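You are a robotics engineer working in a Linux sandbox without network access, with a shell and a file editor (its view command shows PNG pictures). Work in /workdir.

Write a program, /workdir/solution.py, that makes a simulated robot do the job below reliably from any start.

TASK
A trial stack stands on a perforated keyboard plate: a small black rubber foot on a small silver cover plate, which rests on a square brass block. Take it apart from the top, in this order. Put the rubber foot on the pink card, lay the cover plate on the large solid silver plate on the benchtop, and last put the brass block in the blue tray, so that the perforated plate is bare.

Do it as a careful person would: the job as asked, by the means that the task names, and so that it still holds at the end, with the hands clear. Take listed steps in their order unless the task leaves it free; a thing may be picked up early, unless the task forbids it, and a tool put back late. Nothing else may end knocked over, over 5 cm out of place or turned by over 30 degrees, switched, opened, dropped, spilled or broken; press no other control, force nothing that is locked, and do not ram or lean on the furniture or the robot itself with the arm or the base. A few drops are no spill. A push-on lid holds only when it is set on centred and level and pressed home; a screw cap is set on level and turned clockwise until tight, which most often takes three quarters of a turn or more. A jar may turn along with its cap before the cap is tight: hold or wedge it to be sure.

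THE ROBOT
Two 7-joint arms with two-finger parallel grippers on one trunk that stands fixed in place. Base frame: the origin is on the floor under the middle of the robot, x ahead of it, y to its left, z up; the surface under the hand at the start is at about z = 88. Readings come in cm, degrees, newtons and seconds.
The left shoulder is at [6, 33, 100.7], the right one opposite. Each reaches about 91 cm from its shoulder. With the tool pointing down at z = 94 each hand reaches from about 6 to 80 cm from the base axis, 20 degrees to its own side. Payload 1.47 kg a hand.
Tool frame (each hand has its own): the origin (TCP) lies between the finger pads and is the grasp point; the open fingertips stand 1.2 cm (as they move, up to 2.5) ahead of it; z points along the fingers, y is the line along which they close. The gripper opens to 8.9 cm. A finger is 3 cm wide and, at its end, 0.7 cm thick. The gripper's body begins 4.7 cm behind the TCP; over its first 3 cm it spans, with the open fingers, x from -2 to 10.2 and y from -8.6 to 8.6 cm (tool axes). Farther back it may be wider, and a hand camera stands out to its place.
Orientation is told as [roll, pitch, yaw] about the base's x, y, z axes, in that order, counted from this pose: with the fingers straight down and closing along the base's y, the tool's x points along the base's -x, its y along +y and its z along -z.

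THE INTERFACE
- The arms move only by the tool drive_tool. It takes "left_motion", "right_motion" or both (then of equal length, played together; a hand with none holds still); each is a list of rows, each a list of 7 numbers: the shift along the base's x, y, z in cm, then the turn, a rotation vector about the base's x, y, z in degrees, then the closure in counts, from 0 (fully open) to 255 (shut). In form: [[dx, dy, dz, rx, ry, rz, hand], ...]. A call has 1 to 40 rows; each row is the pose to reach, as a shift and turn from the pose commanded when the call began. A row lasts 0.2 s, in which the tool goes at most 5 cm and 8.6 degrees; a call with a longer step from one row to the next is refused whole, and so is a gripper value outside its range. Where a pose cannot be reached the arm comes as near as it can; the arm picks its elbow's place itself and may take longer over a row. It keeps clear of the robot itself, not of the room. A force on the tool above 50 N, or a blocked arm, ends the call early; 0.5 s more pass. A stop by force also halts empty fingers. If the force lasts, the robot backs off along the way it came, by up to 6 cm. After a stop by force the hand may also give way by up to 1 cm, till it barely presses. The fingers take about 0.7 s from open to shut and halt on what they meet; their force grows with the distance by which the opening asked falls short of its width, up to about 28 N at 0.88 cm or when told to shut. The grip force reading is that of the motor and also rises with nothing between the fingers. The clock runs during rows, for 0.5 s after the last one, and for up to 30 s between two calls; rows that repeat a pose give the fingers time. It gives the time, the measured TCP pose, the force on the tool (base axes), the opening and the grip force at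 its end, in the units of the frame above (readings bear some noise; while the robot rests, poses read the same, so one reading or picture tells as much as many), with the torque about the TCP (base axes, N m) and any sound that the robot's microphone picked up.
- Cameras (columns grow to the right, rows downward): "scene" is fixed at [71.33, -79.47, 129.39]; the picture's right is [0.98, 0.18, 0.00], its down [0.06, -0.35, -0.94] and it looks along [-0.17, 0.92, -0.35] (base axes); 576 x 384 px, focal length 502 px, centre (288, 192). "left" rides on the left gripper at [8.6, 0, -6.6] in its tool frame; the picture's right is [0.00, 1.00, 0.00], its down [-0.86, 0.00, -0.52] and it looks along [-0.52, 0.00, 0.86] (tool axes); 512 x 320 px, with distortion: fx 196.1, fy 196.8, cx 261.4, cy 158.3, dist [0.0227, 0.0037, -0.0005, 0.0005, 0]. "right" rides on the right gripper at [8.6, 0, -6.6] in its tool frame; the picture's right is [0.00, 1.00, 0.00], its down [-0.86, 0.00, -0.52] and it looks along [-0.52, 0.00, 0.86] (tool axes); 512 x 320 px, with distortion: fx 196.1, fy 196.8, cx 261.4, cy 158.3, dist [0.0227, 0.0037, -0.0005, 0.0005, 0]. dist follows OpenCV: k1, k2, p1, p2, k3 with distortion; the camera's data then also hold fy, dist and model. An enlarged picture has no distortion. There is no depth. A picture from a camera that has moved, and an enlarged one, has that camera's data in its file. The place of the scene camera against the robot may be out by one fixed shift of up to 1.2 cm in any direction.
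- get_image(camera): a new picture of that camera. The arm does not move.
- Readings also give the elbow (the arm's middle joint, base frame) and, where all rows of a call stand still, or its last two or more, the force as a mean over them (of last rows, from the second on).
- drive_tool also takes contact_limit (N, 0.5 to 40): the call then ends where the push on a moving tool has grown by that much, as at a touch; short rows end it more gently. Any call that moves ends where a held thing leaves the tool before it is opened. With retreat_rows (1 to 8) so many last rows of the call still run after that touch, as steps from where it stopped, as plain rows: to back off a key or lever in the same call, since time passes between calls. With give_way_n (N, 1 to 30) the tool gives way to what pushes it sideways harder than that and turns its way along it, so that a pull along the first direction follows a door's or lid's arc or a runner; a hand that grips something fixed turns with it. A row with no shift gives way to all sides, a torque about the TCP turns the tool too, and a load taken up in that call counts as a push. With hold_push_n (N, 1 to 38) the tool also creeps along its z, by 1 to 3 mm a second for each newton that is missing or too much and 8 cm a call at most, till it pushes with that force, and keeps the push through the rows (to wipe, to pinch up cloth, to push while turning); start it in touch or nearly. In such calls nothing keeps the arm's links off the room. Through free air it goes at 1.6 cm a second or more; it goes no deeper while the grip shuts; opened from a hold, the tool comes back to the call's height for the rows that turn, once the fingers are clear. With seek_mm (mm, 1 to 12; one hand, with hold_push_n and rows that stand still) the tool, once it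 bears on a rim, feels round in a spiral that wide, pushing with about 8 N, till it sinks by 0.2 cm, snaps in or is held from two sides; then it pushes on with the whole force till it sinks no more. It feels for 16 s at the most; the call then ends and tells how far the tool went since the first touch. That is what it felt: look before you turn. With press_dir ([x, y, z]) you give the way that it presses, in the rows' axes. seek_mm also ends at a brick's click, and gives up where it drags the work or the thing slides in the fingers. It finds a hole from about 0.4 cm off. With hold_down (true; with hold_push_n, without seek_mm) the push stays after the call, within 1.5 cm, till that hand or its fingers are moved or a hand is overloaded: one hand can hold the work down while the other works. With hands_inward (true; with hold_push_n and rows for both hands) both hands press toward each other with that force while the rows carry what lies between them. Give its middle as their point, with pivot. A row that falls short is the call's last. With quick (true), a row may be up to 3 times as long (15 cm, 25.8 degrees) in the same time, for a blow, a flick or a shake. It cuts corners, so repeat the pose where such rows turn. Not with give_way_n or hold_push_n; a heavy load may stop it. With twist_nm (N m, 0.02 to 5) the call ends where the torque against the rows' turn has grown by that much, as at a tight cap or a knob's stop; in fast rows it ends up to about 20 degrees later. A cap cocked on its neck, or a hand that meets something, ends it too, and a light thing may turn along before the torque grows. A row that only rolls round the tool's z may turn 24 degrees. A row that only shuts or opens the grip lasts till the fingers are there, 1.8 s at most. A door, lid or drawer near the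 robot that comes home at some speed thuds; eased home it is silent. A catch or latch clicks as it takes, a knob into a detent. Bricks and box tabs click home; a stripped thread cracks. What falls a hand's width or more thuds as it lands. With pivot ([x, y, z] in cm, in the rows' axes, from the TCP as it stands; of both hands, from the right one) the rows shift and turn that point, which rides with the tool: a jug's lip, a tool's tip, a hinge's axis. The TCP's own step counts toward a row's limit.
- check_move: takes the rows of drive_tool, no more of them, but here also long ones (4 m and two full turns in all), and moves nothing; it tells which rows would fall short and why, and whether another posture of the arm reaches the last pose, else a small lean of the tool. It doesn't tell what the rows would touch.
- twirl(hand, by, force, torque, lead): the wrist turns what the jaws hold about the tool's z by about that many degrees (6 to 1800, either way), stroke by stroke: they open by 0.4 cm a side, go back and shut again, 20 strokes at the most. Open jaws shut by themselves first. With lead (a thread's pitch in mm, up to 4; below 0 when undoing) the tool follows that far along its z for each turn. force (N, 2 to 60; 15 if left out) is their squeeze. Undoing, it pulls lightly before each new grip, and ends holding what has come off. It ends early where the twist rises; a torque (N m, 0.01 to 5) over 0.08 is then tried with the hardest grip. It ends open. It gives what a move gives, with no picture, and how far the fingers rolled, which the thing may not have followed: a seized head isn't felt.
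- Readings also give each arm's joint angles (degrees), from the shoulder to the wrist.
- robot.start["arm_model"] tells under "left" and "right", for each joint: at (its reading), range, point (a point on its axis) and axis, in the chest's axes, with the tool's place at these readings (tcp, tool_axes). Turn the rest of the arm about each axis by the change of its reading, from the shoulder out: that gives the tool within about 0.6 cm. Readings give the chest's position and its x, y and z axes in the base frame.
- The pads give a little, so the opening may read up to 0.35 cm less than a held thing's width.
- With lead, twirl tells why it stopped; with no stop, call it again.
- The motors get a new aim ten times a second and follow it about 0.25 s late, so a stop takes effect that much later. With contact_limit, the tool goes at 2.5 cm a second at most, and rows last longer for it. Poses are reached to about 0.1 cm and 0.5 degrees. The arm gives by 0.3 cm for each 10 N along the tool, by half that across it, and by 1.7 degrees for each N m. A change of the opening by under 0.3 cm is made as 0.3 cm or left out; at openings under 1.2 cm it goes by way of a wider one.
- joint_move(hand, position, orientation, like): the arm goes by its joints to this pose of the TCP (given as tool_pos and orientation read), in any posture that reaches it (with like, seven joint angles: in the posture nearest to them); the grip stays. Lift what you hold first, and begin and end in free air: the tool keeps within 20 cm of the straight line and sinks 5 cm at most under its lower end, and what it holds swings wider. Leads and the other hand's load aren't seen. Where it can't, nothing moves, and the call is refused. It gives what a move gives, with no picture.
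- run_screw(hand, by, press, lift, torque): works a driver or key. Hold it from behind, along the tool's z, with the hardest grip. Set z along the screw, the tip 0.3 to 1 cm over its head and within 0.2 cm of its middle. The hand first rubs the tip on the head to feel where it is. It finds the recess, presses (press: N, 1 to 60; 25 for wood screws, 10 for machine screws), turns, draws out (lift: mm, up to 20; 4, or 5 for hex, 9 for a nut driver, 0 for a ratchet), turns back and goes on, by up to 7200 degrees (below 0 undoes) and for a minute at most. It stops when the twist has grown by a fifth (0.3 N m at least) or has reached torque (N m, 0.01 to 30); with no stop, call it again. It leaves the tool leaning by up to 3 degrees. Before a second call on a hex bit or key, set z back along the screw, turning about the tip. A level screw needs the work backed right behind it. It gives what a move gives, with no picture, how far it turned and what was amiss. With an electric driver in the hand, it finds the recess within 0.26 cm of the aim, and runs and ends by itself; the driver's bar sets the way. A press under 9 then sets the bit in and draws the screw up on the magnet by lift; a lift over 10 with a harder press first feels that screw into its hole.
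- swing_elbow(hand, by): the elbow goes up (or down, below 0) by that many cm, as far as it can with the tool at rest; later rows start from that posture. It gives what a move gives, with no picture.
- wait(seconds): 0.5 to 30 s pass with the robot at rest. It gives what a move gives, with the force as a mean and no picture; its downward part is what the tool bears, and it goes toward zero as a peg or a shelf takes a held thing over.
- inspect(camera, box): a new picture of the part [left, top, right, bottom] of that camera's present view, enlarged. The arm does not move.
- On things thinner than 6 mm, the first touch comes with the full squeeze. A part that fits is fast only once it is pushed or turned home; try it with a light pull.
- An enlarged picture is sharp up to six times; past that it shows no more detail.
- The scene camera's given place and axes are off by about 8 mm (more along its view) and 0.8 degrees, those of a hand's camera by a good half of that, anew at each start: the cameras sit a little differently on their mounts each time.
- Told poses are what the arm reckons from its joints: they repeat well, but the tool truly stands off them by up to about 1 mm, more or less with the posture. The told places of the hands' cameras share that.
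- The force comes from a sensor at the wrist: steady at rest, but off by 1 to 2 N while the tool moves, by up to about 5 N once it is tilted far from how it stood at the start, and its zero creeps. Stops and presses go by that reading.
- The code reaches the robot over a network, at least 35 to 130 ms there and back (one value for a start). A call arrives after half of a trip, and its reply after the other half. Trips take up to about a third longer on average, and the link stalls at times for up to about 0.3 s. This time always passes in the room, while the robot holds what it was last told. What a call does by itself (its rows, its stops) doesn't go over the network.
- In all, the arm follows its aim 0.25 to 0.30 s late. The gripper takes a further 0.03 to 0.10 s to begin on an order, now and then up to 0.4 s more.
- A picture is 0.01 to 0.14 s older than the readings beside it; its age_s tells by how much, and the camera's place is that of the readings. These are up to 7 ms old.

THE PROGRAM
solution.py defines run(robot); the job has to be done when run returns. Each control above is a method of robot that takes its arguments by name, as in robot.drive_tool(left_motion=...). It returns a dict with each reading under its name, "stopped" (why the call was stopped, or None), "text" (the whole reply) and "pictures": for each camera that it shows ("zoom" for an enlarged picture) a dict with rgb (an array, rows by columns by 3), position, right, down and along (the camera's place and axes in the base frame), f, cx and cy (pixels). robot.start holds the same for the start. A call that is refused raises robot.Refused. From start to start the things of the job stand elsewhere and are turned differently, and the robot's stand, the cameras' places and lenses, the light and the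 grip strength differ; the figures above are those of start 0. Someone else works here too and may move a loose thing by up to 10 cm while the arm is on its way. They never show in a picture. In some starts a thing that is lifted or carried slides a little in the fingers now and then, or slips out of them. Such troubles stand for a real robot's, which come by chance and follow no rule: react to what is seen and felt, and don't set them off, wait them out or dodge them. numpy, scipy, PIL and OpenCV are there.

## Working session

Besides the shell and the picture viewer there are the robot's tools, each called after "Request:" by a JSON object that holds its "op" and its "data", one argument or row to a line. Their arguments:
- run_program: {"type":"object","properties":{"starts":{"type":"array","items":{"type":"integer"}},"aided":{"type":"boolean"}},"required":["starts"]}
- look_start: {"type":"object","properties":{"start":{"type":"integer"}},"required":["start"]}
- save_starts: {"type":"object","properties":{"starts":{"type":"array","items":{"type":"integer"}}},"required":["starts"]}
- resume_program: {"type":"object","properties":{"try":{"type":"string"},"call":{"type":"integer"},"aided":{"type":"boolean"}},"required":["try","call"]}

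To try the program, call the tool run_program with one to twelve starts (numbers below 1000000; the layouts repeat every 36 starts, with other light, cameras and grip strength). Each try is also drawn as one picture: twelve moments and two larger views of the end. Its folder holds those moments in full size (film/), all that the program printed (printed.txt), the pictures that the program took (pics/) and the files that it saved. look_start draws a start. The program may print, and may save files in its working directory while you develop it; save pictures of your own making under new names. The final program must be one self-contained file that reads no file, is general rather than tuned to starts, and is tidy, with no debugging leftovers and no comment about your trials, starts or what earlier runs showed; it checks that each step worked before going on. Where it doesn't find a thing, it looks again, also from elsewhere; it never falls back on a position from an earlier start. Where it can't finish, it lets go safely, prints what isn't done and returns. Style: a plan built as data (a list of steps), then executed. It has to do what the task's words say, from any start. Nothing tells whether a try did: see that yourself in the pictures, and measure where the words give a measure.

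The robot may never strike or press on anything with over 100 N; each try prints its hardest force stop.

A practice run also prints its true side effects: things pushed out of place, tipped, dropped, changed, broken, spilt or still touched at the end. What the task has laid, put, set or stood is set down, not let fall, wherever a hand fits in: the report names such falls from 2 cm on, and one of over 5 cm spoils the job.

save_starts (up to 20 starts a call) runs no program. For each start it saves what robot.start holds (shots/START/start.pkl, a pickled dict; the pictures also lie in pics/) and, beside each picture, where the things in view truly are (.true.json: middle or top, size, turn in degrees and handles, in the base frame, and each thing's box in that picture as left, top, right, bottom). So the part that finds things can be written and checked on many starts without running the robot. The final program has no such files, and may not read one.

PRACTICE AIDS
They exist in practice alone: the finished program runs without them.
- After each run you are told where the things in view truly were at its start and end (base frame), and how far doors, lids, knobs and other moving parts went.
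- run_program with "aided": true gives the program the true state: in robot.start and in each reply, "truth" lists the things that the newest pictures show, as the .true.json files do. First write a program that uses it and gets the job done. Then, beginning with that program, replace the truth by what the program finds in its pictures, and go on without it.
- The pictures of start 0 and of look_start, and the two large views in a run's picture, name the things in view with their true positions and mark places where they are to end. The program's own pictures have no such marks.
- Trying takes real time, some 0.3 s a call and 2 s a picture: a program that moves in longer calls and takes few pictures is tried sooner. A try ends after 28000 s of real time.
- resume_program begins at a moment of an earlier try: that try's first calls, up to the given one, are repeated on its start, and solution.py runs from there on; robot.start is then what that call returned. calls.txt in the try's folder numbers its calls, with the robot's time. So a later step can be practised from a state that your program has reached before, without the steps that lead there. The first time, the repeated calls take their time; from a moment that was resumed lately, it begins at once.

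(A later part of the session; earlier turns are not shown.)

Request:
{"op": "run_program", "data": {
  "starts": [216,217,218,219,220,221,222,223,224,225,226,227]
}}

```text
start 216: the program ran to its end; ended at 194 s after 126 calls; force stops 0; side effects: none; picture: runs/032_start216/film.png
truly, at the start (base frame, cm): rubber foot middle [71.5, 9.4, 90.4], turned -90.0 degrees; index card middle [53.5, 13.0, 88.0], turned -90.0 degrees; arrow key cover plate middle [71.5, 9.3, 89.9], turned -90.0 degrees; short base plate middle [80.7, -8.6, 88.1], turned -91.0 degrees; brass case foot middle [71.5, 9.2, 89.0], turned -90.0 degrees; finished parts tray top [47.7, -11.4, 88.3], turned -143.0 degrees; finished parts tray middle [47.7, -11.4, 89.0], turned -143.0 degrees; divider strip middle [75.0, 24.3, 88.1], turned -91.0 degrees; red test key middle [65.0, -33.6, 91.5], slid to -0.0 (shut 0.0, open 0.4); number-pad switch plate middle [80.0, 9.4, 88.1], turned -89.0 degrees; yellow test key middle [65.0, -36.0, 91.5], slid to -0.0 (shut 0.0, open 0.4)
truly, at the end (base frame, cm): rubber foot middle [53.5, 12.9, 88.4], turned -90.0 degrees; index card middle [53.5, 13.0, 88.0], turned -90.0 degrees; arrow key cover plate middle [79.2, -8.5, 88.4], turned -32.0 degrees; short base plate middle [80.7, -8.6, 88.1], turned -91.0 degrees; brass case foot middle [47.6, -11.5, 89.1], turned -96.0 degrees; finished parts tray top [47.7, -11.4, 88.3], turned -143.0 degrees; blue test key middle [65.0, -40.8, 91.5], slid to -0.0 (shut 0.0, open 0.4); red-stem key switch middle [64.7, -51.5, 89.2], turned -66.0 degrees; brown-stem key switch middle [64.7, -54.8, 89.2], turned -96.0 degrees; green test key middle [65.0, -38.4, 91.5], slid to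 -0.0 (shut 0.0, open 0.4); blue-stem key switch middle [64.6, -59.0, 89.2], turned -71.0 degrees; yellow test key middle [65.0, -36.0, 91.5], slid to -0.0 (shut 0.0, open 0.4); keycap middle [63.0, -67.8, 91.1], turned -90.0 degrees; switch tray middle [66.5, -55.0, 88.9], turned -88.0 degrees; red test key middle [65.0, -33.6, 91.5], slid to -0.0 (shut 0.0, open 0.4); brown-stem key switch middle [68.4, -55.0, 89.2], turned -66.0 degrees
truly, parts that move: red test key slides from 0 (shut) to 4 (open) mm: -0 at the start, -0 to -0 on the way, -0 at the end; yellow test key slides from 0 (shut) to 4 (open) mm: -0 at the start, -0 to -0 on the way, -0 at the end; blue test key slides from 0 (shut) to 4 (open) mm: -0 at the start, -0 to -0 on the way, -0 at the end; green test key slides from 0 (shut) to 4 (open) mm: -0 at the start, -0 to -0 on the way, -0 at the end; key tester switch turns from 9 (shut) to -9 (open) degrees: 9 at the start, 9 to 9 on the way, 9 at the end
Done: rubber foot to the pink card.
Done: cover plate to the solid plate.
Done: brass block to the blue tray.

start 217: the program ran to its end; ended at 191 s after 111 calls; force stops 0; side effects: none; picture: runs/032_start217/film.png
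truly, at the start (base frame, cm): rubber foot middle [71.5, 9.4, 90.4], turned -90.0 degrees; index card middle [53.5, 13.0, 88.0], turned -90.0 degrees; arrow key cover plate middle [71.5, 9.3, 89.9], turned -90.0 degrees; short base plate middle [80.7, -8.5, 88.1], turned -91.0 degrees; brass case foot middle [71.5, 9.3, 89.0], turned -90.0 degrees; finished parts tray top [55.6, -35.8, 88.3], turned 89.0 degrees; finished parts tray middle [55.6, -35.8, 89.0], turned 89.0 degrees; red test key middle [65.0, -33.6, 91.5], slid to -0.0 (shut 0.0, open 0.4); yellow test key middle [65.0, -36.0, 91.5], slid to -0.0 (shut 0.0, open 0.4); green test key middle [65.0, -38.4, 91.5], slid to -0.0 (shut 0.0, open 0.4)
truly, at the end (base frame, cm): rubber foot middle [53.4, 12.8, 88.4], turned -88.0 degrees; index card middle [53.5, 13.0, 88.0], turned -90.0 degrees; arrow key cover plate middle [79.3, -7.7, 88.4], turned -21.0 degrees; short base plate middle [80.7, -8.5, 88.1], turned -91.0 degrees; brass case foot middle [55.6, -35.9, 89.1], turned -90.0 degrees; finished parts tray top [55.6, -35.8, 88.3], turned 89.0 degrees; finished parts tray middle [55.6, -35.8, 89.0], turned 89.0 degrees; blue test key middle [65.0, -40.8, 91.5], slid to -0.0 (shut 0.0, open 0.4); red-stem key switch middle [64.7, -51.5, 89.2], turned -66.0 degrees; green test key middle [65.0, -38.4, 91.5], slid to -0.0 (shut 0.0, open 0.4); yellow test key middle [65.0, -36.0, 91.5], slid to -0.0 (shut 0.0, open 0.4); switch tray middle [66.5, -55.0, 88.9], turned -88.0 degrees; red test key middle [65.0, -33.6, 91.5], slid to -0.0 (shut 0.0, open 0.4); red-stem key switch middle [68.5, -51.2, 89.2], turned -91.0 degrees; key tester switch middle [69.8, -42.4, 90.8], turned to 9.0 degrees (shut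 9.0, open -9.0); key tester middle [68.0, -38.0, 89.4], turned -90.0 degrees
truly, parts that move: red test key slides from 0 (shut) to 4 (open) mm: -0 at the start, -0 to -0 on the way, -0 at the end; yellow test key slides from 0 (shut) to 4 (open) mm: -0 at the start, -0 to -0 on the way, -0 at the end; green test key slides from 0 (shut) to 4 (open) mm: -0 at the start, -0 to -0 on the way, -0 at the end; blue test key slides from 0 (shut) to 4 (open) mm: -0 at the start, -0 to -0 on the way, -0 at the end; key tester switch turns from 9 (shut) to -9 (open) degrees: 9 at the start, 9 to 9 on the way, 9 at the end
Done: rubber foot to the pink card.
Done: cover plate to the solid plate.
Done: brass block to the blue tray.

start 218: the program ran to its end; ended at 182 s after 108 calls; force stops 0; side effects: none; picture: runs/032_start218/film.png
truly, at the start (base frame, cm): rubber foot middle [76.5, 14.4, 90.4], turned -90.0 degrees; index card middle [58.5, 18.0, 88.0], turned -90.0 degrees; arrow key cover plate middle [76.5, 14.3, 89.9], turned -90.0 degrees; short base plate middle [85.7, -3.6, 88.1], turned -91.0 degrees; brass case foot middle [76.5, 14.2, 89.0], turned -90.0 degrees; finished parts tray top [49.8, -3.5, 88.3], turned -18.0 degrees; finished parts tray middle [49.8, -3.5, 89.0], turned -18.0 degrees; red test key middle [70.0, -28.6, 91.5], slid to -0.0 (shut 0.0, open 0.4); yellow test key middle [70.0, -31.0, 91.5], slid to -0.0 (shut 0.0, open 0.4); green test key middle [70.0, -33.4, 91.5], slid to -0.0 (shut 0.0, open 0.4); blue test key middle [70.0, -35.8, 91.5], slid to -0.0 (shut 0.0, open 0.4)
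truly, at the end (base frame, cm): rubber foot middle [58.5, 17.9, 88.4], turned -88.0 degrees; index card middle [58.5, 18.0, 88.0], turned -90.0 degrees; arrow key cover plate middle [82.7, -2.0, 88.4], turned -9.0 degrees; short base plate middle [85.7, -3.6, 88.1], turned -91.0 degrees; brass case foot middle [49.5, -3.5, 89.1], turned -92.0 degrees; finished parts tray top [49.8, -3.5, 88.3], turned -18.0 degrees; keycap middle [68.0, -62.8, 91.1], turned -90.0 degrees; brown-stem key switch middle [69.7, -49.8, 89.2], turned -96.0 degrees; blue-stem key switch middle [69.6, -54.0, 89.2], turned -71.0 degrees; red-stem key switch middle [69.7, -46.5, 89.2], turned -66.0 degrees; keycap middle [68.0, -66.0, 91.1], turned -90.0 degrees; blue test key middle [70.0, -35.8, 91.5], slid to -0.0 (shut 0.0, open 0.4)
truly, parts that move: red test key slides from 0 (shut) to 4 (open) mm: -0 at the start, -0 to -0 on the way, -0 at the end; yellow test key slides from 0 (shut) to 4 (open) mm: -0 at the start, -0 to -0 on the way, -0 at the end; green test key slides from 0 (shut) to 4 (open) mm: -0 at the start, -0 to -0 on the way, -0 at the end; blue test key slides from 0 (shut) to 4 (open) mm: -0 at the start, -0 to -0 on the way, -0 at the end; key tester switch turns from 9 (shut) to -9 (open) degrees: 9 at the start, 9 to 9 on the way, 9 at the end
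Done: rubber foot to the pink card.
Done: cover plate to the solid plate.
Done: brass block to the blue tray.

start 219: the program ran to its end; ended at 203 s after 127 calls; force stops 0; side effects: none; picture: runs/032_start219/film.png
truly, at the start (base frame, cm): rubber foot middle [61.5, 9.4, 90.4], turned -90.0 degrees; index card middle [43.5, 13.0, 88.0], turned -90.0 degrees; arrow key cover plate middle [61.5, 9.3, 89.9], turned -90.0 degrees; short base plate middle [70.7, -8.6, 88.1], turned -91.0 degrees; brass case foot middle [61.5, 9.2, 89.0], turned -90.0 degrees; finished parts tray top [34.6, -27.4, 88.3], turned 23.0 degrees; finished parts tray middle [34.6, -27.4, 89.0], turned 23.0 degrees; red test key middle [55.0, -33.6, 91.5], slid to -0.0 (shut 0.0, open 0.4); yellow test key middle [55.0, -36.0, 91.5], slid to -0.0 (shut 0.0, open 0.4); green test key middle [55.0, -38.4, 91.5], slid to -0.0 (shut 0.0, open 0.4); blue test key middle [55.0, -40.8, 91.5], slid to -0.0 (shut 0.0, open 0.4); key tester middle [58.0, -38.0, 89.4], turned -90.0 degrees; divider strip middle [65.0, 24.3, 88.1], turned -91.0 degrees; key tester switch middle [59.8, -42.4, 90.8], turned to 9.0 degrees (shut 9.0, open -9.0)
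truly, at the end (base frame, cm): rubber foot middle [43.6, 13.0, 88.4], turned -87.0 degrees; index card middle [43.5, 13.0, 88.0], turned -90.0 degrees; arrow key cover plate middle [70.8, -8.9, 88.4], turned -92.0 degrees; short base plate middle [70.7, -8.6, 88.1], turned -91.0 degrees; brass case foot middle [34.5, -27.6, 89.1], turned -97.0 degrees; finished parts tray top [34.6, -27.4, 88.3], turned 23.0 degrees; blue test key middle [55.0, -40.8, 91.5], slid to -0.0 (shut 0.0, open 0.4); red-stem key switch middle [54.7, -51.5, 89.2], turned -66.0 degrees; green test key middle [55.0, -38.4, 91.5], slid to -0.0 (shut 0.0, open 0.4); brown-stem key switch middle [54.7, -54.8, 89.2], turned -96.0 degrees; blue-stem key switch middle [54.6, -59.0, 89.2], turned -71.0 degrees; yellow test key middle [55.0, -36.0, 91.5], slid to -0.0 (shut 0.0, open 0.4); finished parts tray middle [34.6, -27.4, 89.0], turned 23.0 degrees; switch tray middle [56.5, -55.0, 88.9], turned -88.0 degrees; red test key middle [55.0, -33.6, 91.5], slid to -0.0 (shut 0.0, open 0.4); red-stem key switch middle [58.5, -51.2, 89.2], turned -91.0 degrees
truly, parts that move: red test key slides from 0 (shut) to 4 (open) mm: -0 at the start, -0 to -0 on the way, -0 at the end; yellow test key slides from 0 (shut) to 4 (open) mm: -0 at the start, -0 to -0 on the way, -0 at the end; green test key slides from 0 (shut) to 4 (open) mm: -0 at the start, -0 to -0 on the way, -0 at the end; blue test key slides from 0 (shut) to 4 (open) mm: -0 at the start, -0 to -0 on the way, -0 at the end; key tester switch turns from 9 (shut) to -9 (open) degrees: 9 at the start, 9 to 9 on the way, 9 at the end
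Done: rubber foot to the pink card.
Done: cover plate to the solid plate.
Done: brass block to the blue tray.

start 220: the program ran to its end; ended at 195 s after 110 calls; force stops 0; side effects: none; picture: runs/032_start220/film.png
truly, at the start (base frame, cm): rubber foot middle [71.5, 4.4, 90.4], turned -90.0 degrees; index card middle [53.5, 8.0, 88.0], turned -90.0 degrees; arrow key cover plate middle [71.5, 4.3, 89.9], turned -90.0 degrees; short base plate middle [80.7, -13.6, 88.1], turned -91.0 degrees; brass case foot middle [71.5, 4.2, 89.0], turned -90.0 degrees; finished parts tray top [56.8, -6.0, 88.3], turned 163.0 degrees; finished parts tray middle [56.8, -6.0, 89.0], turned 163.0 degrees; divider strip middle [75.0, 19.3, 88.1], turned -91.0 degrees; five-light frame plate middle [76.4, 39.0, 88.2], turned -91.0 degrees; red test key middle [65.0, -38.6, 91.5], slid to -0.0 (shut 0.0, open 0.4); yellow test key middle [65.0, -41.0, 91.5], slid to -0.0 (shut 0.0, open 0.4)
truly, at the end (base frame, cm): rubber foot middle [53.6, 8.0, 88.4], turned -88.0 degrees; index card middle [53.5, 8.0, 88.0], turned -90.0 degrees; arrow key cover plate middle [80.7, -13.5, 88.4], turned -151.0 degrees; short base plate middle [80.7, -13.6, 88.1], turned -91.0 degrees; brass case foot middle [56.8, -6.0, 89.1], turned -90.0 degrees; finished parts tray top [56.7, -6.0, 88.3], turned 163.0 degrees; blue test key middle [65.0, -45.8, 91.5], slid to -0.0 (shut 0.0, open 0.4); green test key middle [65.0, -43.4, 91.5], slid to -0.0 (shut 0.0, open 0.4); yellow test key middle [65.0, -41.0, 91.5], slid to -0.0 (shut 0.0, open 0.4); red test key middle [65.0, -38.6, 91.5], slid to -0.0 (shut 0.0, open 0.4); red-stem key switch middle [64.7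, -56.5, 89.2], turned -66.0 degrees; brown-stem key switch middle [64.7, -59.8, 89.2], turned -96.0 degrees; blue-stem key switch middle [64.6, -64.0, 89.2], turned -71.0 degrees; switch tray middle [66.5, -60.0, 88.9], turned -88.0 degrees; key tester middle [68.0, -43.0, 89.4], turned -90.0 degrees; key tester switch middle [69.8, -47.4, 90.8], turned to 9.0 degrees (shut 9.0, open -9.0)
truly, parts that move: red test key slides from 0 (shut) to 4 (open) mm: -0 at the start, -0 to -0 on the way, -0 at the end; yellow test key slides from 0 (shut) to 4 (open) mm: -0 at the start, -0 to -0 on the way, -0 at the end; blue test key slides from 0 (shut) to 4 (open) mm: -0 at the start, -0 to -0 on the way, -0 at the end; green test key slides from 0 (shut) to 4 (open) mm: -0 at the start, -0 to -0 on the way, -0 at the end; key tester switch turns from 9 (shut) to -9 (open) degrees: 9 at the start, 9 to 9 on the way, 9 at the end
Done: rubber foot to the pink card.
Done: cover plate to the solid plate.
Done: brass block to the blue tray.

start 221: the program ran to its end; ended at 187 s after 110 calls; force stops 0; side effects: none; picture: runs/032_start221/film.png
truly, at the start (base frame, cm): rubber foot middle [71.5, -0.6, 90.4], turned -90.0 degrees; index card middle [53.5, 3.0, 88.0], turned -90.0 degrees; arrow key cover plate middle [71.5, -0.7, 89.9], turned -90.0 degrees; short base plate middle [80.7, -18.5, 88.1], turned -91.0 degrees; brass case foot middle [71.5, -0.7, 89.0], turned -90.0 degrees; finished parts tray top [51.0, -36.6, 88.3], turned -14.0 degrees; aluminium offcut middle [60.2, 56.5, 88.1], turned -26.0 degrees; finished parts tray middle [51.0, -36.6, 89.0], turned -14.0 degrees; aluminium offcut middle [61.9, 73.8, 88.1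], turned -64.0 degrees; aluminium offcut middle [59.8, 76.2, 88.1], turned -12.0 degrees; vice jaw middle [34.0, 90.0, 95.0], slid to 0.0 (shut 0.0, open 8.0); aluminium offcut middle [65.7, 75.3, 88.1], turned -36.0 degrees
truly, at the end (base frame, cm): rubber foot middle [53.6, 2.7, 88.4], turned -80.0 degrees; index card middle [53.5, 3.0, 88.0], turned -90.0 degrees; arrow key cover plate middle [80.8, -18.6, 88.4], turned -151.0 degrees; short base plate middle [80.7, -18.5, 88.1], turned -91.0 degrees; brass case foot middle [50.9, -36.8, 89.1], turned -90.0 degrees; finished parts tray top [51.0, -36.6, 88.3], turned -14.0 degrees; finished parts tray middle [51.0, -36.6, 89.0], turned -14.0 degrees; aluminium offcut middle [60.2, 56.5, 88.1], turned -26.0 degrees; green test key middle [65.0, -48.4, 91.5], slid to -0.0 (shut 0.0, open 0.4); yellow test key middle [65.0, -46.0, 91.5], slid to -0.0 (shut 0.0, open 0.4); red test key middle [65.0, -43.6, 91.5], slid to -0.0 (shut 0.0, open 0.4); key tester middle [68.0, -48.0, 89.4], turned -90.0 degrees; key tester switch middle [69.8, -52.4, 90.8], turned to 9.0 degrees (shut 9.0, open -9.0); blue-stem key switch middle [64.6, -69.0, 89.2], turned -71.0 degrees; switch tray middle [66.5, -65.0, 88.9], turned -88.0 degrees
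truly, parts that move: vice jaw slides from 0 (shut) to 80 (open) mm: 0 at the start, 0 to 0 on the way, 0 at the end; yellow test key slides from 0 (shut) to 4 (open) mm: -0 at the start, -0 to -0 on the way, -0 at the end; red test key slides from 0 (shut) to 4 (open) mm: -0 at the start, -0 to -0 on the way, -0 at the end; green test key slides from 0 (shut) to 4 (open) mm: -0 at the start, -0 to -0 on the way, -0 at the end; key tester switch turns from 9 (shut) to -9 (open) degrees: 9 at the start, 9 to 9 on the way, 9 at the end; blue test key slides from 0 (shut) to 4 (open) mm: -0 at the start, -0 to -0 on the way, -0 at the end
Done: rubber foot to the pink card.
Done: cover plate to the solid plate.
Done: brass block to the blue tray.

start 222: the program ran to its end; ended at 184 s after 110 calls; force stops 0; side effects: none; picture: runs/032_start222/film.png
truly, at the start (base frame, cm): rubber foot middle [71.5, 14.4, 90.4], turned -90.0 degrees; index card middle [53.5, 18.0, 88.0], turned -90.0 degrees; arrow key cover plate middle [71.5, 14.3, 89.9], turned -90.0 degrees; short base plate middle [80.7, -3.5, 88.1], turned -91.0 degrees; brass case foot middle [71.5, 14.3, 89.0], turned -90.0 degrees; finished parts tray top [45.3, -17.0, 88.3], turned 81.0 degrees; finished parts tray middle [45.3, -17.0, 89.0], turned 81.0 degrees; red test key middle [65.0, -28.6, 91.5], slid to -0.0 (shut 0.0, open 0.4); yellow test key middle [65.0, -31.0, 91.5], slid to -0.0 (shut 0.0, open 0.4)
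truly, at the end (base frame, cm): rubber foot middle [53.6, 17.9, 88.4], turned -89.0 degrees; index card middle [53.5, 18.0, 88.0], turned -90.0 degrees; arrow key cover plate middle [78.3, -3.6, 88.4], turned -31.0 degrees; short base plate middle [80.7, -3.5, 88.1], turned -91.0 degrees; brass case foot middle [45.1, -17.1, 89.1], turned -91.0 degrees; finished parts tray top [45.3, -17.0, 88.3], turned 81.0 degrees; brown-stem key switch middle [64.7, -49.7, 89.2], turned -96.0 degrees; blue-stem key switch middle [64.6, -54.0, 89.2], turned -71.0 degrees; blue test key middle [65.0, -35.8, 91.5], slid to -0.0 (shut 0.0, open 0.4); switch tray middle [66.5, -50.0, 88.9], turned -88.0 degrees; keycap display block middle [63.0, -66.0, 89.3], turned -90.0 degrees; green test key middle [65.0, -33.4, 91.5], slid to -0.0 (shut 0.0, open 0.4); brown-stem key switch middle [68.4, -50.0, 89.2], turned -66.0 degrees; yellow test key middle [65.0, -31.0, 91.5], slid to -0.0 (shut 0.0, open 0.4); blue-stem key switch middle [68.5, -53.7, 89.2], turned -69.0 degrees; finished parts tray middle [45.3, -17.0, 89.0], turned 81.0 degrees
truly, parts that move: red test key slides from 0 (shut) to 4 (open) mm: -0 at the start, -0 to -0 on the way, -0 at the end; yellow test key slides from 0 (shut) to 4 (open) mm: -0 at the start, -0 to -0 on the way, -0 at the end; blue test key slides from 0 (shut) to 4 (open) mm: -0 at the start, -0 to -0 on the way, -0 at the end; green test key slides from 0 (shut) to 4 (open) mm: -0 at the start, -0 to -0 on the way, -0 at the end; key tester switch turns from 9 (shut) to -9 (open) degrees: 9 at the start, 9 to 9 on the way, 9 at the end
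Done: rubber foot to the pink card.
Done: cover plate to the solid plate.
Done: brass block to the blue tray.

start 223: the program ran to its end; ended at 193 s after 110 calls; force stops 0; side effects: none; picture: runs/032_start223/film.png
truly, at the start (base frame, cm): rubber foot middle [66.5, 4.4, 90.4], turned -90.0 degrees; index card middle [48.5, 8.0, 88.0], turned -90.0 degrees; arrow key cover plate middle [66.5, 4.3, 89.9], turned -90.0 degrees; short base plate middle [75.7, -13.6, 88.1], turned -91.0 degrees; brass case foot middle [66.5, 4.2, 89.0], turned -90.0 degrees; finished parts tray top [43.2, -8.7, 88.3], turned 165.0 degrees; finished parts tray middle [43.2, -8.7, 89.0], turned 165.0 degrees; red test key middle [60.0, -38.6, 91.5], slid to -0.0 (shut 0.0, open 0.4); yellow test key middle [60.0, -41.0, 91.5], slid to -0.0 (shut 0.0, open 0.4); green test key middle [60.0, -43.4, 91.5], slid to -0.0 (shut 0.0, open 0.4)
truly, at the end (base frame, cm): rubber foot middle [48.5, 8.0, 88.4], turned -83.0 degrees; index card middle [48.5, 8.0, 88.0], turned -90.0 degrees; arrow key cover plate middle [75.7, -13.6, 88.4], turned -150.0 degrees; short base plate middle [75.7, -13.6, 88.1], turned -91.0 degrees; brass case foot middle [43.1, -8.5, 89.1], turned -90.0 degrees; finished parts tray top [43.2, -8.7, 88.3], turned 165.0 degrees; blue test key middle [60.0, -45.8, 91.5], slid to -0.0 (shut 0.0, open 0.4); green test key middle [60.0, -43.4, 91.5], slid to -0.0 (shut 0.0, open 0.4); yellow test key middle [60.0, -41.0, 91.5], slid to -0.0 (shut 0.0, open 0.4); red test key middle [60.0, -38.6, 91.5], slid to -0.0 (shut 0.0, open 0.4); red-stem key switch middle [59.7, -56.5, 89.2], turned -66.0 degrees; brown-stem key switch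 middle [59.7, -59.8, 89.2], turned -96.0 degrees; blue-stem key switch middle [59.6, -64.0, 89.2], turned -71.0 degrees; key tester switch middle [64.8, -47.4, 90.8], turned to 9.0 degrees (shut 9.0, open -9.0); key tester middle [63.0, -43.0, 89.4], turned -90.0 degrees; switch tray middle [61.5, -60.0, 88.9], turned -88.0 degrees
truly, parts that move: red test key slides from 0 (shut) to 4 (open) mm: -0 at the start, -0 to -0 on the way, -0 at the end; yellow test key slides from 0 (shut) to 4 (open) mm: -0 at the start, -0 to -0 on the way, -0 at the end; green test key slides from 0 (shut) to 4 (open) mm: -0 at the start, -0 to -0 on the way, -0 at the end; blue test key slides from 0 (shut) to 4 (open) mm: -0 at the start, -0 to -0 on the way, -0 at the end; key tester switch turns from 9 (shut) to -9 (open) degrees: 9 at the start, 9 to 9 on the way, 9 at the end
Done: rubber foot to the pink card.
Done: cover plate to the solid plate.
Done: brass block to the blue tray.

start 224: the program ran to its end; ended at 192 s after 111 calls; force stops 0; side effects: none; picture: runs/032_start224/film.png
truly, at the start (base frame, cm): rubber foot middle [71.5, 4.4, 90.4], turned -90.0 degrees; index card middle [53.5, 8.0, 88.0], turned -90.0 degrees; arrow key cover plate middle [71.5, 4.3, 89.9], turned -90.0 degrees; short base plate middle [80.7, -13.6, 88.1], turned -91.0 degrees; brass case foot middle [71.5, 4.2, 89.0], turned -90.0 degrees; finished parts tray top [41.2, -32.5, 88.3], turned -173.0 degrees; finished parts tray middle [41.2, -32.5, 89.0], turned -173.0 degrees; red test key middle [65.0, -38.6, 91.5], slid to -0.0 (shut 0.0, open 0.4); yellow test key middle [65.0, -41.0, 91.5], slid to -0.0 (shut 0.0, open 0.4)
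truly, at the end (base frame, cm): rubber foot middle [53.6, 7.8, 88.4], turned -86.0 degrees; index card middle [53.5, 8.0, 88.0], turned -90.0 degrees; arrow key cover plate middle [80.7, -13.6, 88.4], turned -151.0 degrees; short base plate middle [80.7, -13.6, 88.1], turned -91.0 degrees; brass case foot middle [40.9, -32.6, 89.1], turned -89.0 degrees; finished parts tray top [41.2, -32.5, 88.3], turned -173.0 degrees; finished parts tray middle [41.2, -32.5, 89.0], turned -173.0 degrees; blue test key middle [65.0, -45.8, 91.5], slid to -0.0 (shut 0.0, open 0.4); green test key middle [65.0, -43.4, 91.5], slid to -0.0 (shut 0.0, open 0.4); yellow test key middle [65.0, -41.0, 91.5], slid to -0.0 (shut 0.0, open 0.4); red test key middle [65.0, -38.6, 91.5], slid to -0.0 (shut 0.0, open 0.4); brown-stem key switch middle [64.7, -59.8, 89.2], turned -96.0 degrees; blue-stem key switch middle [64.6, -64.0, 89.2], turned -71.0 degrees; switch tray middle [66.5, -60.0, 88.9], turned -88.0 degrees; key tester middle [68.0, -43.0, 89.4], turned -90.0 degrees; key tester switch middle [69.8, -47.4, 90.8], turned to 9.0 degrees (shut 9.0, open -9.0)
truly, parts that move: red test key slides from 0 (shut) to 4 (open) mm: -0 at the start, -0 to -0 on the way, -0 at the end; yellow test key slides from 0 (shut) to 4 (open) mm: -0 at the start, -0 to -0 on the way, -0 at the end; blue test key slides from 0 (shut) to 4 (open) mm: -0 at the start, -0 to -0 on the way, -0 at the end; green test key slides from 0 (shut) to 4 (open) mm: -0 at the start, -0 to -0 on the way, -0 at the end; key tester switch turns from 9 (shut) to -9 (open) degrees: 9 at the start, 9 to 9 on the way, 9 at the end; soldering heat dial turns from 0 (shut) to 180 (open) degrees: -0 at the start, -0 to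 -0 on the way, -0 at the end
Done: rubber foot to the pink card.
Done: cover plate to the solid plate.
Done: brass block to the blue tray.

start 225: the program ran to its end; ended at 187 s after 109 calls; force stops 0; side effects: none; picture: runs/032_start225/film.png
truly, at the start (base frame, cm): rubber foot middle [61.5, 4.4, 90.4], turned -90.0 degrees; index card middle [43.5, 8.0, 88.0], turned -90.0 degrees; arrow key cover plate middle [61.5, 4.3, 89.9], turned -90.0 degrees; short base plate middle [70.7, -13.6, 88.1], turned -91.0 degrees; brass case foot middle [61.5, 4.2, 89.0], turned -90.0 degrees; finished parts tray top [39.2, -23.5, 88.3], turned -35.0 degrees; finished parts tray middle [39.2, -23.5, 89.0], turned -35.0 degrees; red test key middle [55.0, -38.6, 91.5], slid to -0.0 (shut 0.0, open 0.4); yellow test key middle [55.0, -41.0, 91.5], slid to -0.0 (shut 0.0, open 0.4); green test key middle [55.0, -43.4, 91.5], slid to -0.0 (shut 0.0, open 0.4); blue test key middle [55.0, -45.8, 91.5], slid to -0.0 (shut 0.0, open 0.4); key tester middle [58.0, -43.0, 89.4], turned -90.0 degrees; divider strip middle [65.0, 19.3, 88.1], turned -91.0 degrees; number-pad switch plate middle [70.0, 4.4, 88.1], turned -89.0 degrees; key tester switch middle [59.8, -47.4, 90.8], turned to 9.0 degrees (shut 9.0, open -9.0)
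truly, at the end (base frame, cm): rubber foot middle [43.7, 7.9, 88.4], turned -87.0 degrees; index card middle [43.5, 8.0, 88.0], turned -90.0 degrees; arrow key cover plate middle [70.7, -13.6, 88.4], turned -90.0 degrees; short base plate middle [70.7, -13.6, 88.1], turned -91.0 degrees; brass case foot middle [39.1, -23.7, 89.1], turned -90.0 degrees; finished parts tray top [39.2, -23.5, 88.3], turned -35.0 degrees; blue test key middle [55.0, -45.8, 91.5], slid to -0.0 (shut 0.0, open 0.4); green test key middle [55.0, -43.4, 91.5], slid to -0.0 (shut 0.0, open 0.4); yellow test key middle [55.0, -41.0, 91.5], slid to -0.0 (shut 0.0, open 0.4); red test key middle [55.0, -38.6, 91.5], slid to -0.0 (shut 0.0, open 0.4); red-stem key switch middle [54.7, -56.5, 89.2], turned -66.0 degrees; brown-stem key switch middle [54.7, -59.8, 89.2], turned -96.0 degrees; key tester switch middle [59.8, -47.4, 90.8], turned to 9.0 degrees (shut 9.0, open -9.0); key tester middle [58.0, -43.0, 89.4], turned -90.0 degrees; blue-stem key switch middle [54.6, -64.0, 89.2], turned -71.0 degrees; switch tray middle [56.5, -60.0, 88.9], turned -88.0 degrees
truly, parts that move: red test key slides from 0 (shut) to 4 (open) mm: -0 at the start, -0 to -0 on the way, -0 at the end; yellow test key slides from 0 (shut) to 4 (open) mm: -0 at the start, -0 to -0 on the way, -0 at the end; green test key slides from 0 (shut) to 4 (open) mm: -0 at the start, -0 to -0 on the way, -0 at the end; blue test key slides from 0 (shut) to 4 (open) mm: -0 at the start, -0 to -0 on the way, -0 at the end; key tester switch turns from 9 (shut) to -9 (open) degrees: 9 at the start, 9 to 9 on the way, 9 at the end
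Done: rubber foot to the pink card.
Done: cover plate to the solid plate.
Done: brass block to the blue tray.

start 226: the program ran to its end; ended at 189 s after 112 calls; force stops 0; side effects: none; picture: runs/032_start226/film.png
truly, at the start (base frame, cm): rubber foot middle [61.5, 9.4, 90.4], turned -90.0 degrees; index card middle [43.5, 13.0, 88.0], turned -90.0 degrees; arrow key cover plate middle [61.5, 9.3, 89.9], turned -90.0 degrees; short base plate middle [70.7, -8.6, 88.1], turned -91.0 degrees; brass case foot middle [61.5, 9.2, 89.0], turned -90.0 degrees; finished parts tray top [40.2, -4.8, 88.3], turned 104.0 degrees; finished parts tray middle [40.2, -4.8, 89.0], turned 104.0 degrees; red test key middle [55.0, -33.6, 91.5], slid to -0.0 (shut 0.0, open 0.4); yellow test key middle [55.0, -36.0, 91.5], slid to -0.0 (shut 0.0, open 0.4); green test key middle [55.0, -38.4, 91.5], slid to -0.0 (shut 0.0, open 0.4); blue test key middle [55.0, -40.8, 91.5], slid to -0.0 (shut 0.0, open 0.4); key tester middle [58.0, -38.0, 89.4], turned -90.0 degrees; divider strip middle [65.0, 24.3, 88.1], turned -91.0 degrees; number-pad switch plate middle [70.0, 9.4, 88.1], turned -89.0 degrees; key tester switch middle [59.8, -42.4, 90.8], turned to 9.0 degrees (shut 9.0, open -9.0)
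truly, at the end (base frame, cm): rubber foot middle [43.5, 13.0, 88.4], turned -93.0 degrees; index card middle [43.5, 13.0, 88.0], turned -90.0 degrees; arrow key cover plate middle [70.7, -8.6, 88.4], turned -91.0 degrees; short base plate middle [70.7, -8.6, 88.1], turned -91.0 degrees; brass case foot middle [40.1, -4.9, 89.1], turned -90.0 degrees; finished parts tray top [40.2, -4.8, 88.3], turned 104.0 degrees; blue test key middle [55.0, -40.8, 91.5], slid to -0.0 (shut 0.0, open 0.4); green test key middle [55.0, -38.4, 91.5], slid to -0.0 (shut 0.0, open 0.4); yellow test key middle [55.0, -36.0, 91.5], slid to -0.0 (shut 0.0, open 0.4); switch tray middle [56.5, -55.0, 88.9], turned -88.0 degrees; red test key middle [55.0, -33.6, 91.5], slid to -0.0 (shut 0.0, open 0.4); key tester middle [58.0, -38.0, 89.4], turned -90.0 degrees; five-light frame plate middle [66.4, 44.0, 88.2], turned -91.0 degrees
truly, parts that move: red test key slides from 0 (shut) to 4 (open) mm: -0 at the start, -0 to -0 on the way, -0 at the end; yellow test key slides from 0 (shut) to 4 (open) mm: -0 at the start, -0 to -0 on the way, -0 at the end; green test key slides from 0 (shut) to 4 (open) mm: -0 at the start, -0 to -0 on the way, -0 at the end; blue test key slides from 0 (shut) to 4 (open) mm: -0 at the start, -0 to -0 on the way, -0 at the end; key tester switch turns from 9 (shut) to -9 (open) degrees: 9 at the start, 9 to 9 on the way, 9 at the end
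Done: rubber foot to the pink card.
Done: cover plate to the solid plate.
Done: brass block to the blue tray.

start 227: the program ran to its end; ended at 192 s after 110 calls; force stops 0; side effects: none; picture: runs/032_start227/film.png
truly, at the start (base frame, cm): rubber foot middle [61.5, 9.4, 90.4], turned -90.0 degrees; index card middle [43.5, 13.0, 88.0], turned -90.0 degrees; arrow key cover plate middle [61.5, 9.3, 89.9], turned -90.0 degrees; short base plate middle [70.7, -8.6, 88.1], turned -91.0 degrees; brass case foot middle [61.5, 9.2, 89.0], turned -90.0 degrees; finished parts tray top [31.1, -3.2, 88.3], turned -5.0 degrees; finished parts tray middle [31.1, -3.2, 89.0], turned -5.0 degrees; red test key middle [55.0, -33.6, 91.5], slid to -0.0 (shut 0.0, open 0.4); yellow test key middle [55.0, -36.0, 91.5], slid to -0.0 (shut 0.0, open 0.4); green test key middle [55.0, -38.4, 91.5], slid to -0.0 (shut 0.0, open 0.4); blue test key middle [55.0, -40.8, 91.5], slid to -0.0 (shut 0.0, open 0.4); key tester middle [58.0, -38.0, 89.4], turned -90.0 degrees; key tester switch middle [59.8, -42.4, 90.8], turned to 9.0 degrees (shut 9.0, open -9.0); divider strip middle [65.0, 24.3, 88.1], turned -91.0 degrees; number-pad switch plate middle [70.0, 9.4, 88.1], turned -89.0 degrees
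truly, at the end (base frame, cm): rubber foot middle [43.4, 12.8, 88.4], turned -94.0 degrees; index card middle [43.5, 13.0, 88.0], turned -90.0 degrees; arrow key cover plate middle [70.6, -8.5, 88.4], turned -90.0 degrees; short base plate middle [70.7, -8.6, 88.1], turned -91.0 degrees; brass case foot middle [31.0, -3.3, 89.1], turned -90.0 degrees; finished parts tray top [31.1, -3.2, 88.3], turned -5.0 degrees; blue test key middle [55.0, -40.8, 91.5], slid to -0.0 (shut 0.0, open 0.4); green test key middle [55.0, -38.4, 91.5], slid to -0.0 (shut 0.0, open 0.4); yellow test key middle [55.0, -36.0, 91.5], slid to -0.0 (shut 0.0, open 0.4); switch tray middle [56.5, -55.0, 88.9], turned -88.0 degrees; red test key middle [55.0, -33.6, 91.5], slid to -0.0 (shut 0.0, open 0.4); key tester switch middle [59.8, -42.4, 90.8], turned to 9.0 degrees (shut 9.0, open -9.0); key tester middle [58.0, -38.0, 89.4], turned -90.0 degrees; keycap display block middle [53.0, -71.0, 89.3], turned -90.0 degrees; keycap middle [66.8, -56.2, 88.8], turned -105.0 degrees; keycap tray middle [68.5, -56.0, 88.9], turned -93.0 degrees
truly, parts that move: red test key slides from 0 (shut) to 4 (open) mm: -0 at the start, -0 to -0 on the way, -0 at the end; yellow test key slides from 0 (shut) to 4 (open) mm: -0 at the start, -0 to -0 on the way, -0 at the end; green test key slides from 0 (shut) to 4 (open) mm: -0 at the start, -0 to -0 on the way, -0 at the end; blue test key slides from 0 (shut) to 4 (open) mm: -0 at the start, -0 to -0 on the way, -0 at the end; key tester switch turns from 9 (shut) to -9 (open) degrees: 9 at the start, 9 to 9 on the way, 9 at the end
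Done: rubber foot to the pink card.
Done: cover plate to the solid plate.
Done: brass block to the blue tray.
```

View /workdir/runs/032_start216/film.png

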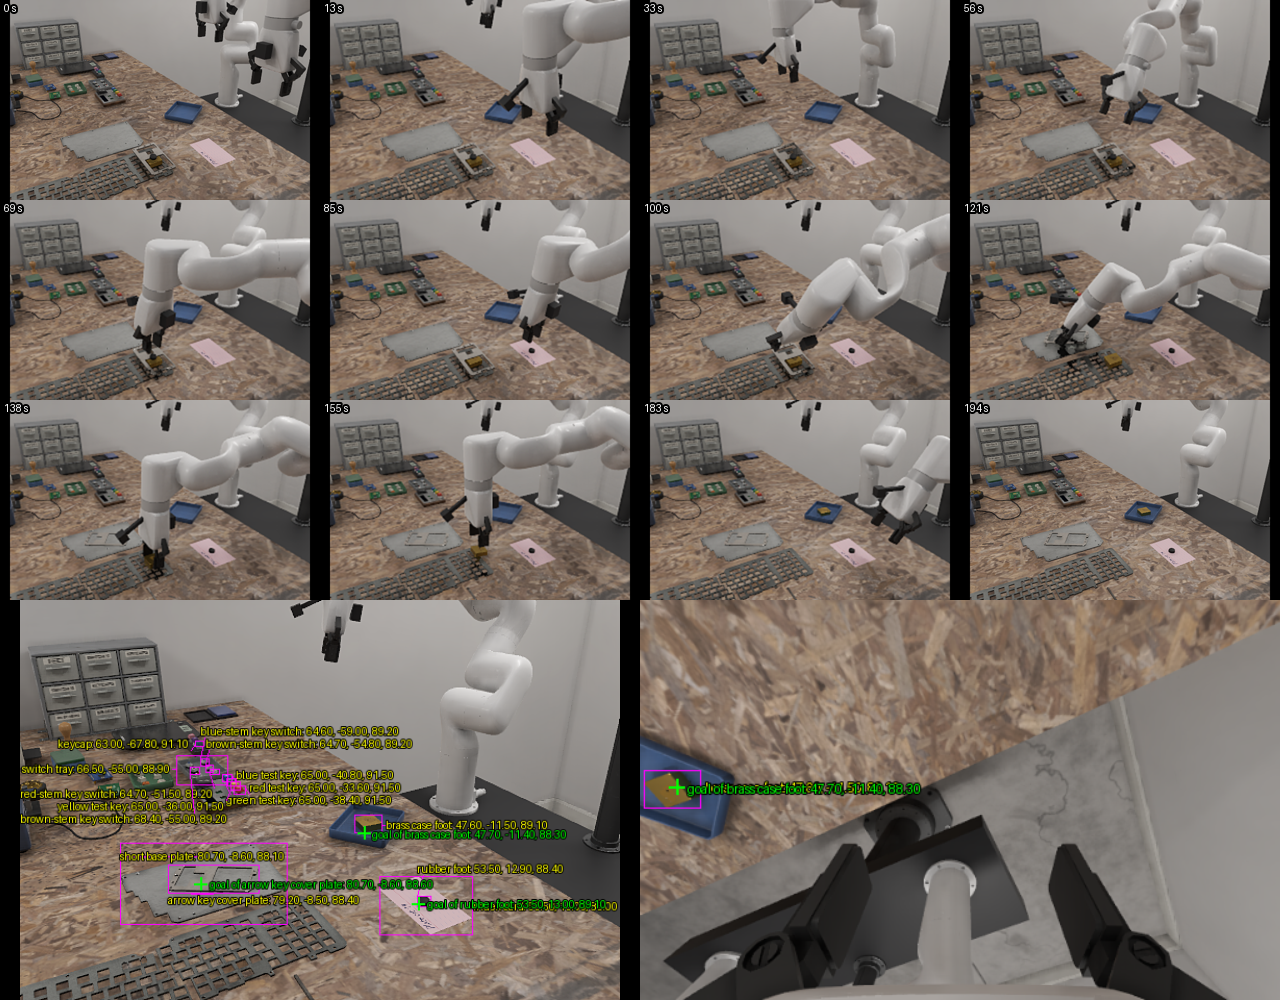

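```bash
cd /workdir && ls runs/032_start216 && cut -c1-200 runs/032_start216/calls.txt | sed -n 20,130p
```

```text
calls.txt
film
film.png
pics
printed.txt
solution.py
20 40.8 s drive_tool
21 40.8 s get_image
22 43.1 s drive_tool
23 43.2 s get_image
24 56.4 s drive_tool
25 56.5 s get_image
26 57.9 s drive_tool
27 57.9 s get_image
28 62.8 s drive_tool
29 67.6 s drive_tool
30 67.6 s get_image
31 68.6 s drive_tool
32 72.3 s drive_tool
33 73.3 s drive_tool
34 74.4 s drive_tool
35 75.6 s drive_tool
36 79.5 s drive_tool
37 79.6 s get_image
38 81.7 s drive_tool
39 82.8 s drive_tool
40 84.6 s drive_tool
41 87.8 s drive_tool
42 87.8 s get_image
43 89.2 s drive_tool
44 89.2 s get_image
45 91.3 s drive_tool
46 91.4 s get_image
47 91.5 s inspect
48 93.4 s drive_tool
49 93.5 s get_image
50 95.0 s drive_tool
51 95.0 s get_image
52 99.7 s drive_tool
53 99.8 s get_image
54 100.9 s drive_tool
55 104.5 s drive_tool
56 105.7 s drive_tool
57 107.0 s drive_tool
58 108.5 s drive_tool
59 108.5 s get_image
60 110.5 s drive_tool
61 110.5 s get_image
62 112.4 s drive_tool
63 112.5 s get_image
64 114.6 s drive_tool
65 114.6 s get_image
66 115.9 s drive_tool
67 117.4 s swing_elbow
68 117.5 s get_image
69 117.7 s get_image
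70 121.3 s drive_tool
71 122.5 s drive_tool
72 124.2 s drive_tool
73 125.7 s drive_tool
74 125.8 s get_image
75 127.3 s drive_tool
76 127.3 s get_image
77 129.6 s drive_tool
78 129.6 s get_image
79 131.1 s drive_tool
80 131.2 s get_image
81 133.2 s drive_tool
82 133.3 s get_image
83 134.3 s drive_tool
84 138.0 s drive_tool
85 139.0 s drive_tool
86 140.3 s drive_tool
87 142.1 s drive_tool
88 144.0 s drive_tool
89 145.7 s drive_tool
90 148.1 s drive_tool
91 148.1 s get_image
92 149.6 s drive_tool
93 149.7 s get_image
94 150.8 s drive_tool
95 150.8 s get_image
96 152.4 s drive_tool
97 152.4 s get_image
98 154.8 s drive_tool
99 154.9 s get_image
100 155.9 s drive_tool
101 159.4 s drive_tool
102 160.4 s drive_tool
103 161.8 s drive_tool
104 163.5 s drive_tool
105 168.9 s drive_tool
106 168.9 s get_image
107 172.1 s drive_tool
108 173.2 s drive_tool
109 175.0 s drive_tool
110 177.3 s drive_tool
111 177.4 s get_image
112 178.9 s drive_tool
113 178.9 s get_image
114 181.2 s drive_tool
115 181.2 s get_image
116 182.6 s drive_tool
117 182.6 s get_image
118 184.8 s drive_tool
119 184.8 s get_image
120 184.9 s inspect
121 186.8 s drive_tool
122 186.9 s get_image
123 188.4 s drive_tool
124 188.4 s get_image
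125 190.2 s drive_tool
126 194.4 s drive_tool
```

```bash
cd /workdir && ls runs/032_start216/pics | grep png | tr '\n' ' '; echo; cut -c1-200 runs/032_start219/calls.txt | sed -n 24,130p | awk '{printf "%s %s %s | ", $1,$2,$4}'; echo; ls runs/032_start219/pics | grep png | tr '\n' ' '
```

```text
000_left.png 000_right.png 000_scene.png 005_left.png 008_left.png 010_left.png 013_left.png 015_left.png 019_right.png 022_right.png 024_right.png 027_right.png 029_right.png 032_right.png 034_right.png 038_left.png 048_left.png 054_left.png 056_left.png 059_left.png 060_zoom.png 062_left.png 064_left.png 067_left.png 074_left.png 076_left.png 079_left.png 081_left.png 084_left.png 085_left.png 091_left.png 093_left.png 096_left.png 098_left.png 100_left.png 111_left.png 113_left.png 115_left.png 117_left.png 120_left.png 128_left.png 134_left.png 136_left.png 138_left.png 141_left.png 143_left.png 144_zoom.png 146_left.png 148_left.png 
24 56.7 drive_tool | 25 56.7 get_image | 26 58.1 drive_tool | 27 58.1 get_image | 28 63.0 drive_tool | 29 67.8 drive_tool | 30 67.8 get_image | 31 68.8 drive_tool | 32 72.4 drive_tool | 33 73.4 drive_tool | 34 74.8 drive_tool | 35 76.0 drive_tool | 36 80.0 drive_tool | 37 80.0 get_image | 38 81.9 drive_tool | 39 83.0 drive_tool | 40 84.8 drive_tool | 41 88.0 drive_tool | 42 88.0 get_image | 43 89.5 drive_tool | 44 89.5 get_image | 45 91.7 drive_tool | 46 91.7 get_image | 47 91.8 inspect | 48 93.8 drive_tool | 49 93.8 get_image | 50 95.3 drive_tool | 51 95.4 get_image | 52 98.9 drive_tool | 53 104.4 drive_tool | 54 104.5 get_image | 55 105.7 drive_tool | 56 109.3 drive_tool | 57 110.4 drive_tool | 58 111.8 drive_tool | 59 113.3 drive_tool | 60 113.3 get_image | 61 115.3 drive_tool | 62 115.3 get_image | 63 117.3 drive_tool | 64 117.3 get_image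 | 65 119.3 drive_tool | 66 119.4 get_image | 67 120.7 drive_tool | 68 120.8 get_image | 69 121.0 get_image | 70 124.5 drive_tool | 71 125.8 drive_tool | 72 127.6 drive_tool | 73 131.4 drive_tool | 74 131.5 get_image | 75 133.0 drive_tool | 76 133.1 get_image | 77 135.0 drive_tool | 78 135.1 get_image | 79 136.5 drive_tool | 80 136.5 get_image | 81 138.8 drive_tool | 82 138.9 get_image | 83 139.9 drive_tool | 84 143.7 drive_tool | 85 144.6 drive_tool | 86 145.8 drive_tool | 87 147.6 drive_tool | 88 151.1 drive_tool | 89 152.8 drive_tool | 90 155.0 drive_tool | 91 155.1 get_image | 92 156.6 drive_tool | 93 156.7 get_image | 94 157.7 drive_tool | 95 157.8 get_image | 96 159.2 drive_tool | 97 159.2 get_image | 98 161.7 drive_tool | 99 161.8 get_image | 100 162.8 drive_tool | 101 166.6 drive_tool | 102 167.5 drive_tool | 103 168.7 drive_tool | 104 170.5 drive_tool | 105 176.5 drive_tool | 106 176.5 get_image | 107 180.2 drive_tool | 108 181.4 drive_tool | 109 183.2 drive_tool | 110 185.2 drive_tool | 111 186.4 swing_elbow | 112 186.5 get_image | 113 187.9 drive_tool | 114 187.9 get_image | 115 190.2 drive_tool | 116 190.3 get_image | 117 191.7 drive_tool | 118 191.7 get_image | 119 194.1 drive_tool | 120 194.1 get_image | 121 194.2 inspect | 122 196.8 drive_tool | 123 196.8 get_image | 124 198.3 drive_tool | 125 198.4 get_image | 126 200.2 drive_tool | 127 203.4 drive_tool | 
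000_left.png 000_right.png 000_scene.png 005_left.png 008_left.png 010_left.png 013_left.png 015_left.png 019_right.png 022_right.png 024_right.png 027_right.png 029_right.png 032_right.png 034_right.png 038_left.png 048_left.png 054_left.png 056_left.png 058_left.png 059_zoom.png 062_left.png 064_left.png 069_right.png 076_right.png 078_right.png 081_right.png 083_right.png 085_right.png 086_right.png 093_right.png 095_right.png 097_right.png 099_right.png 102_right.png 112_right.png 115_right.png 117_right.png 119_right.png 121_right.png 130_right.png 137_right.png 139_right.png 141_right.png 143_right.png 145_right.png 146_zoom.png 149_right.png 151_right.png 
```

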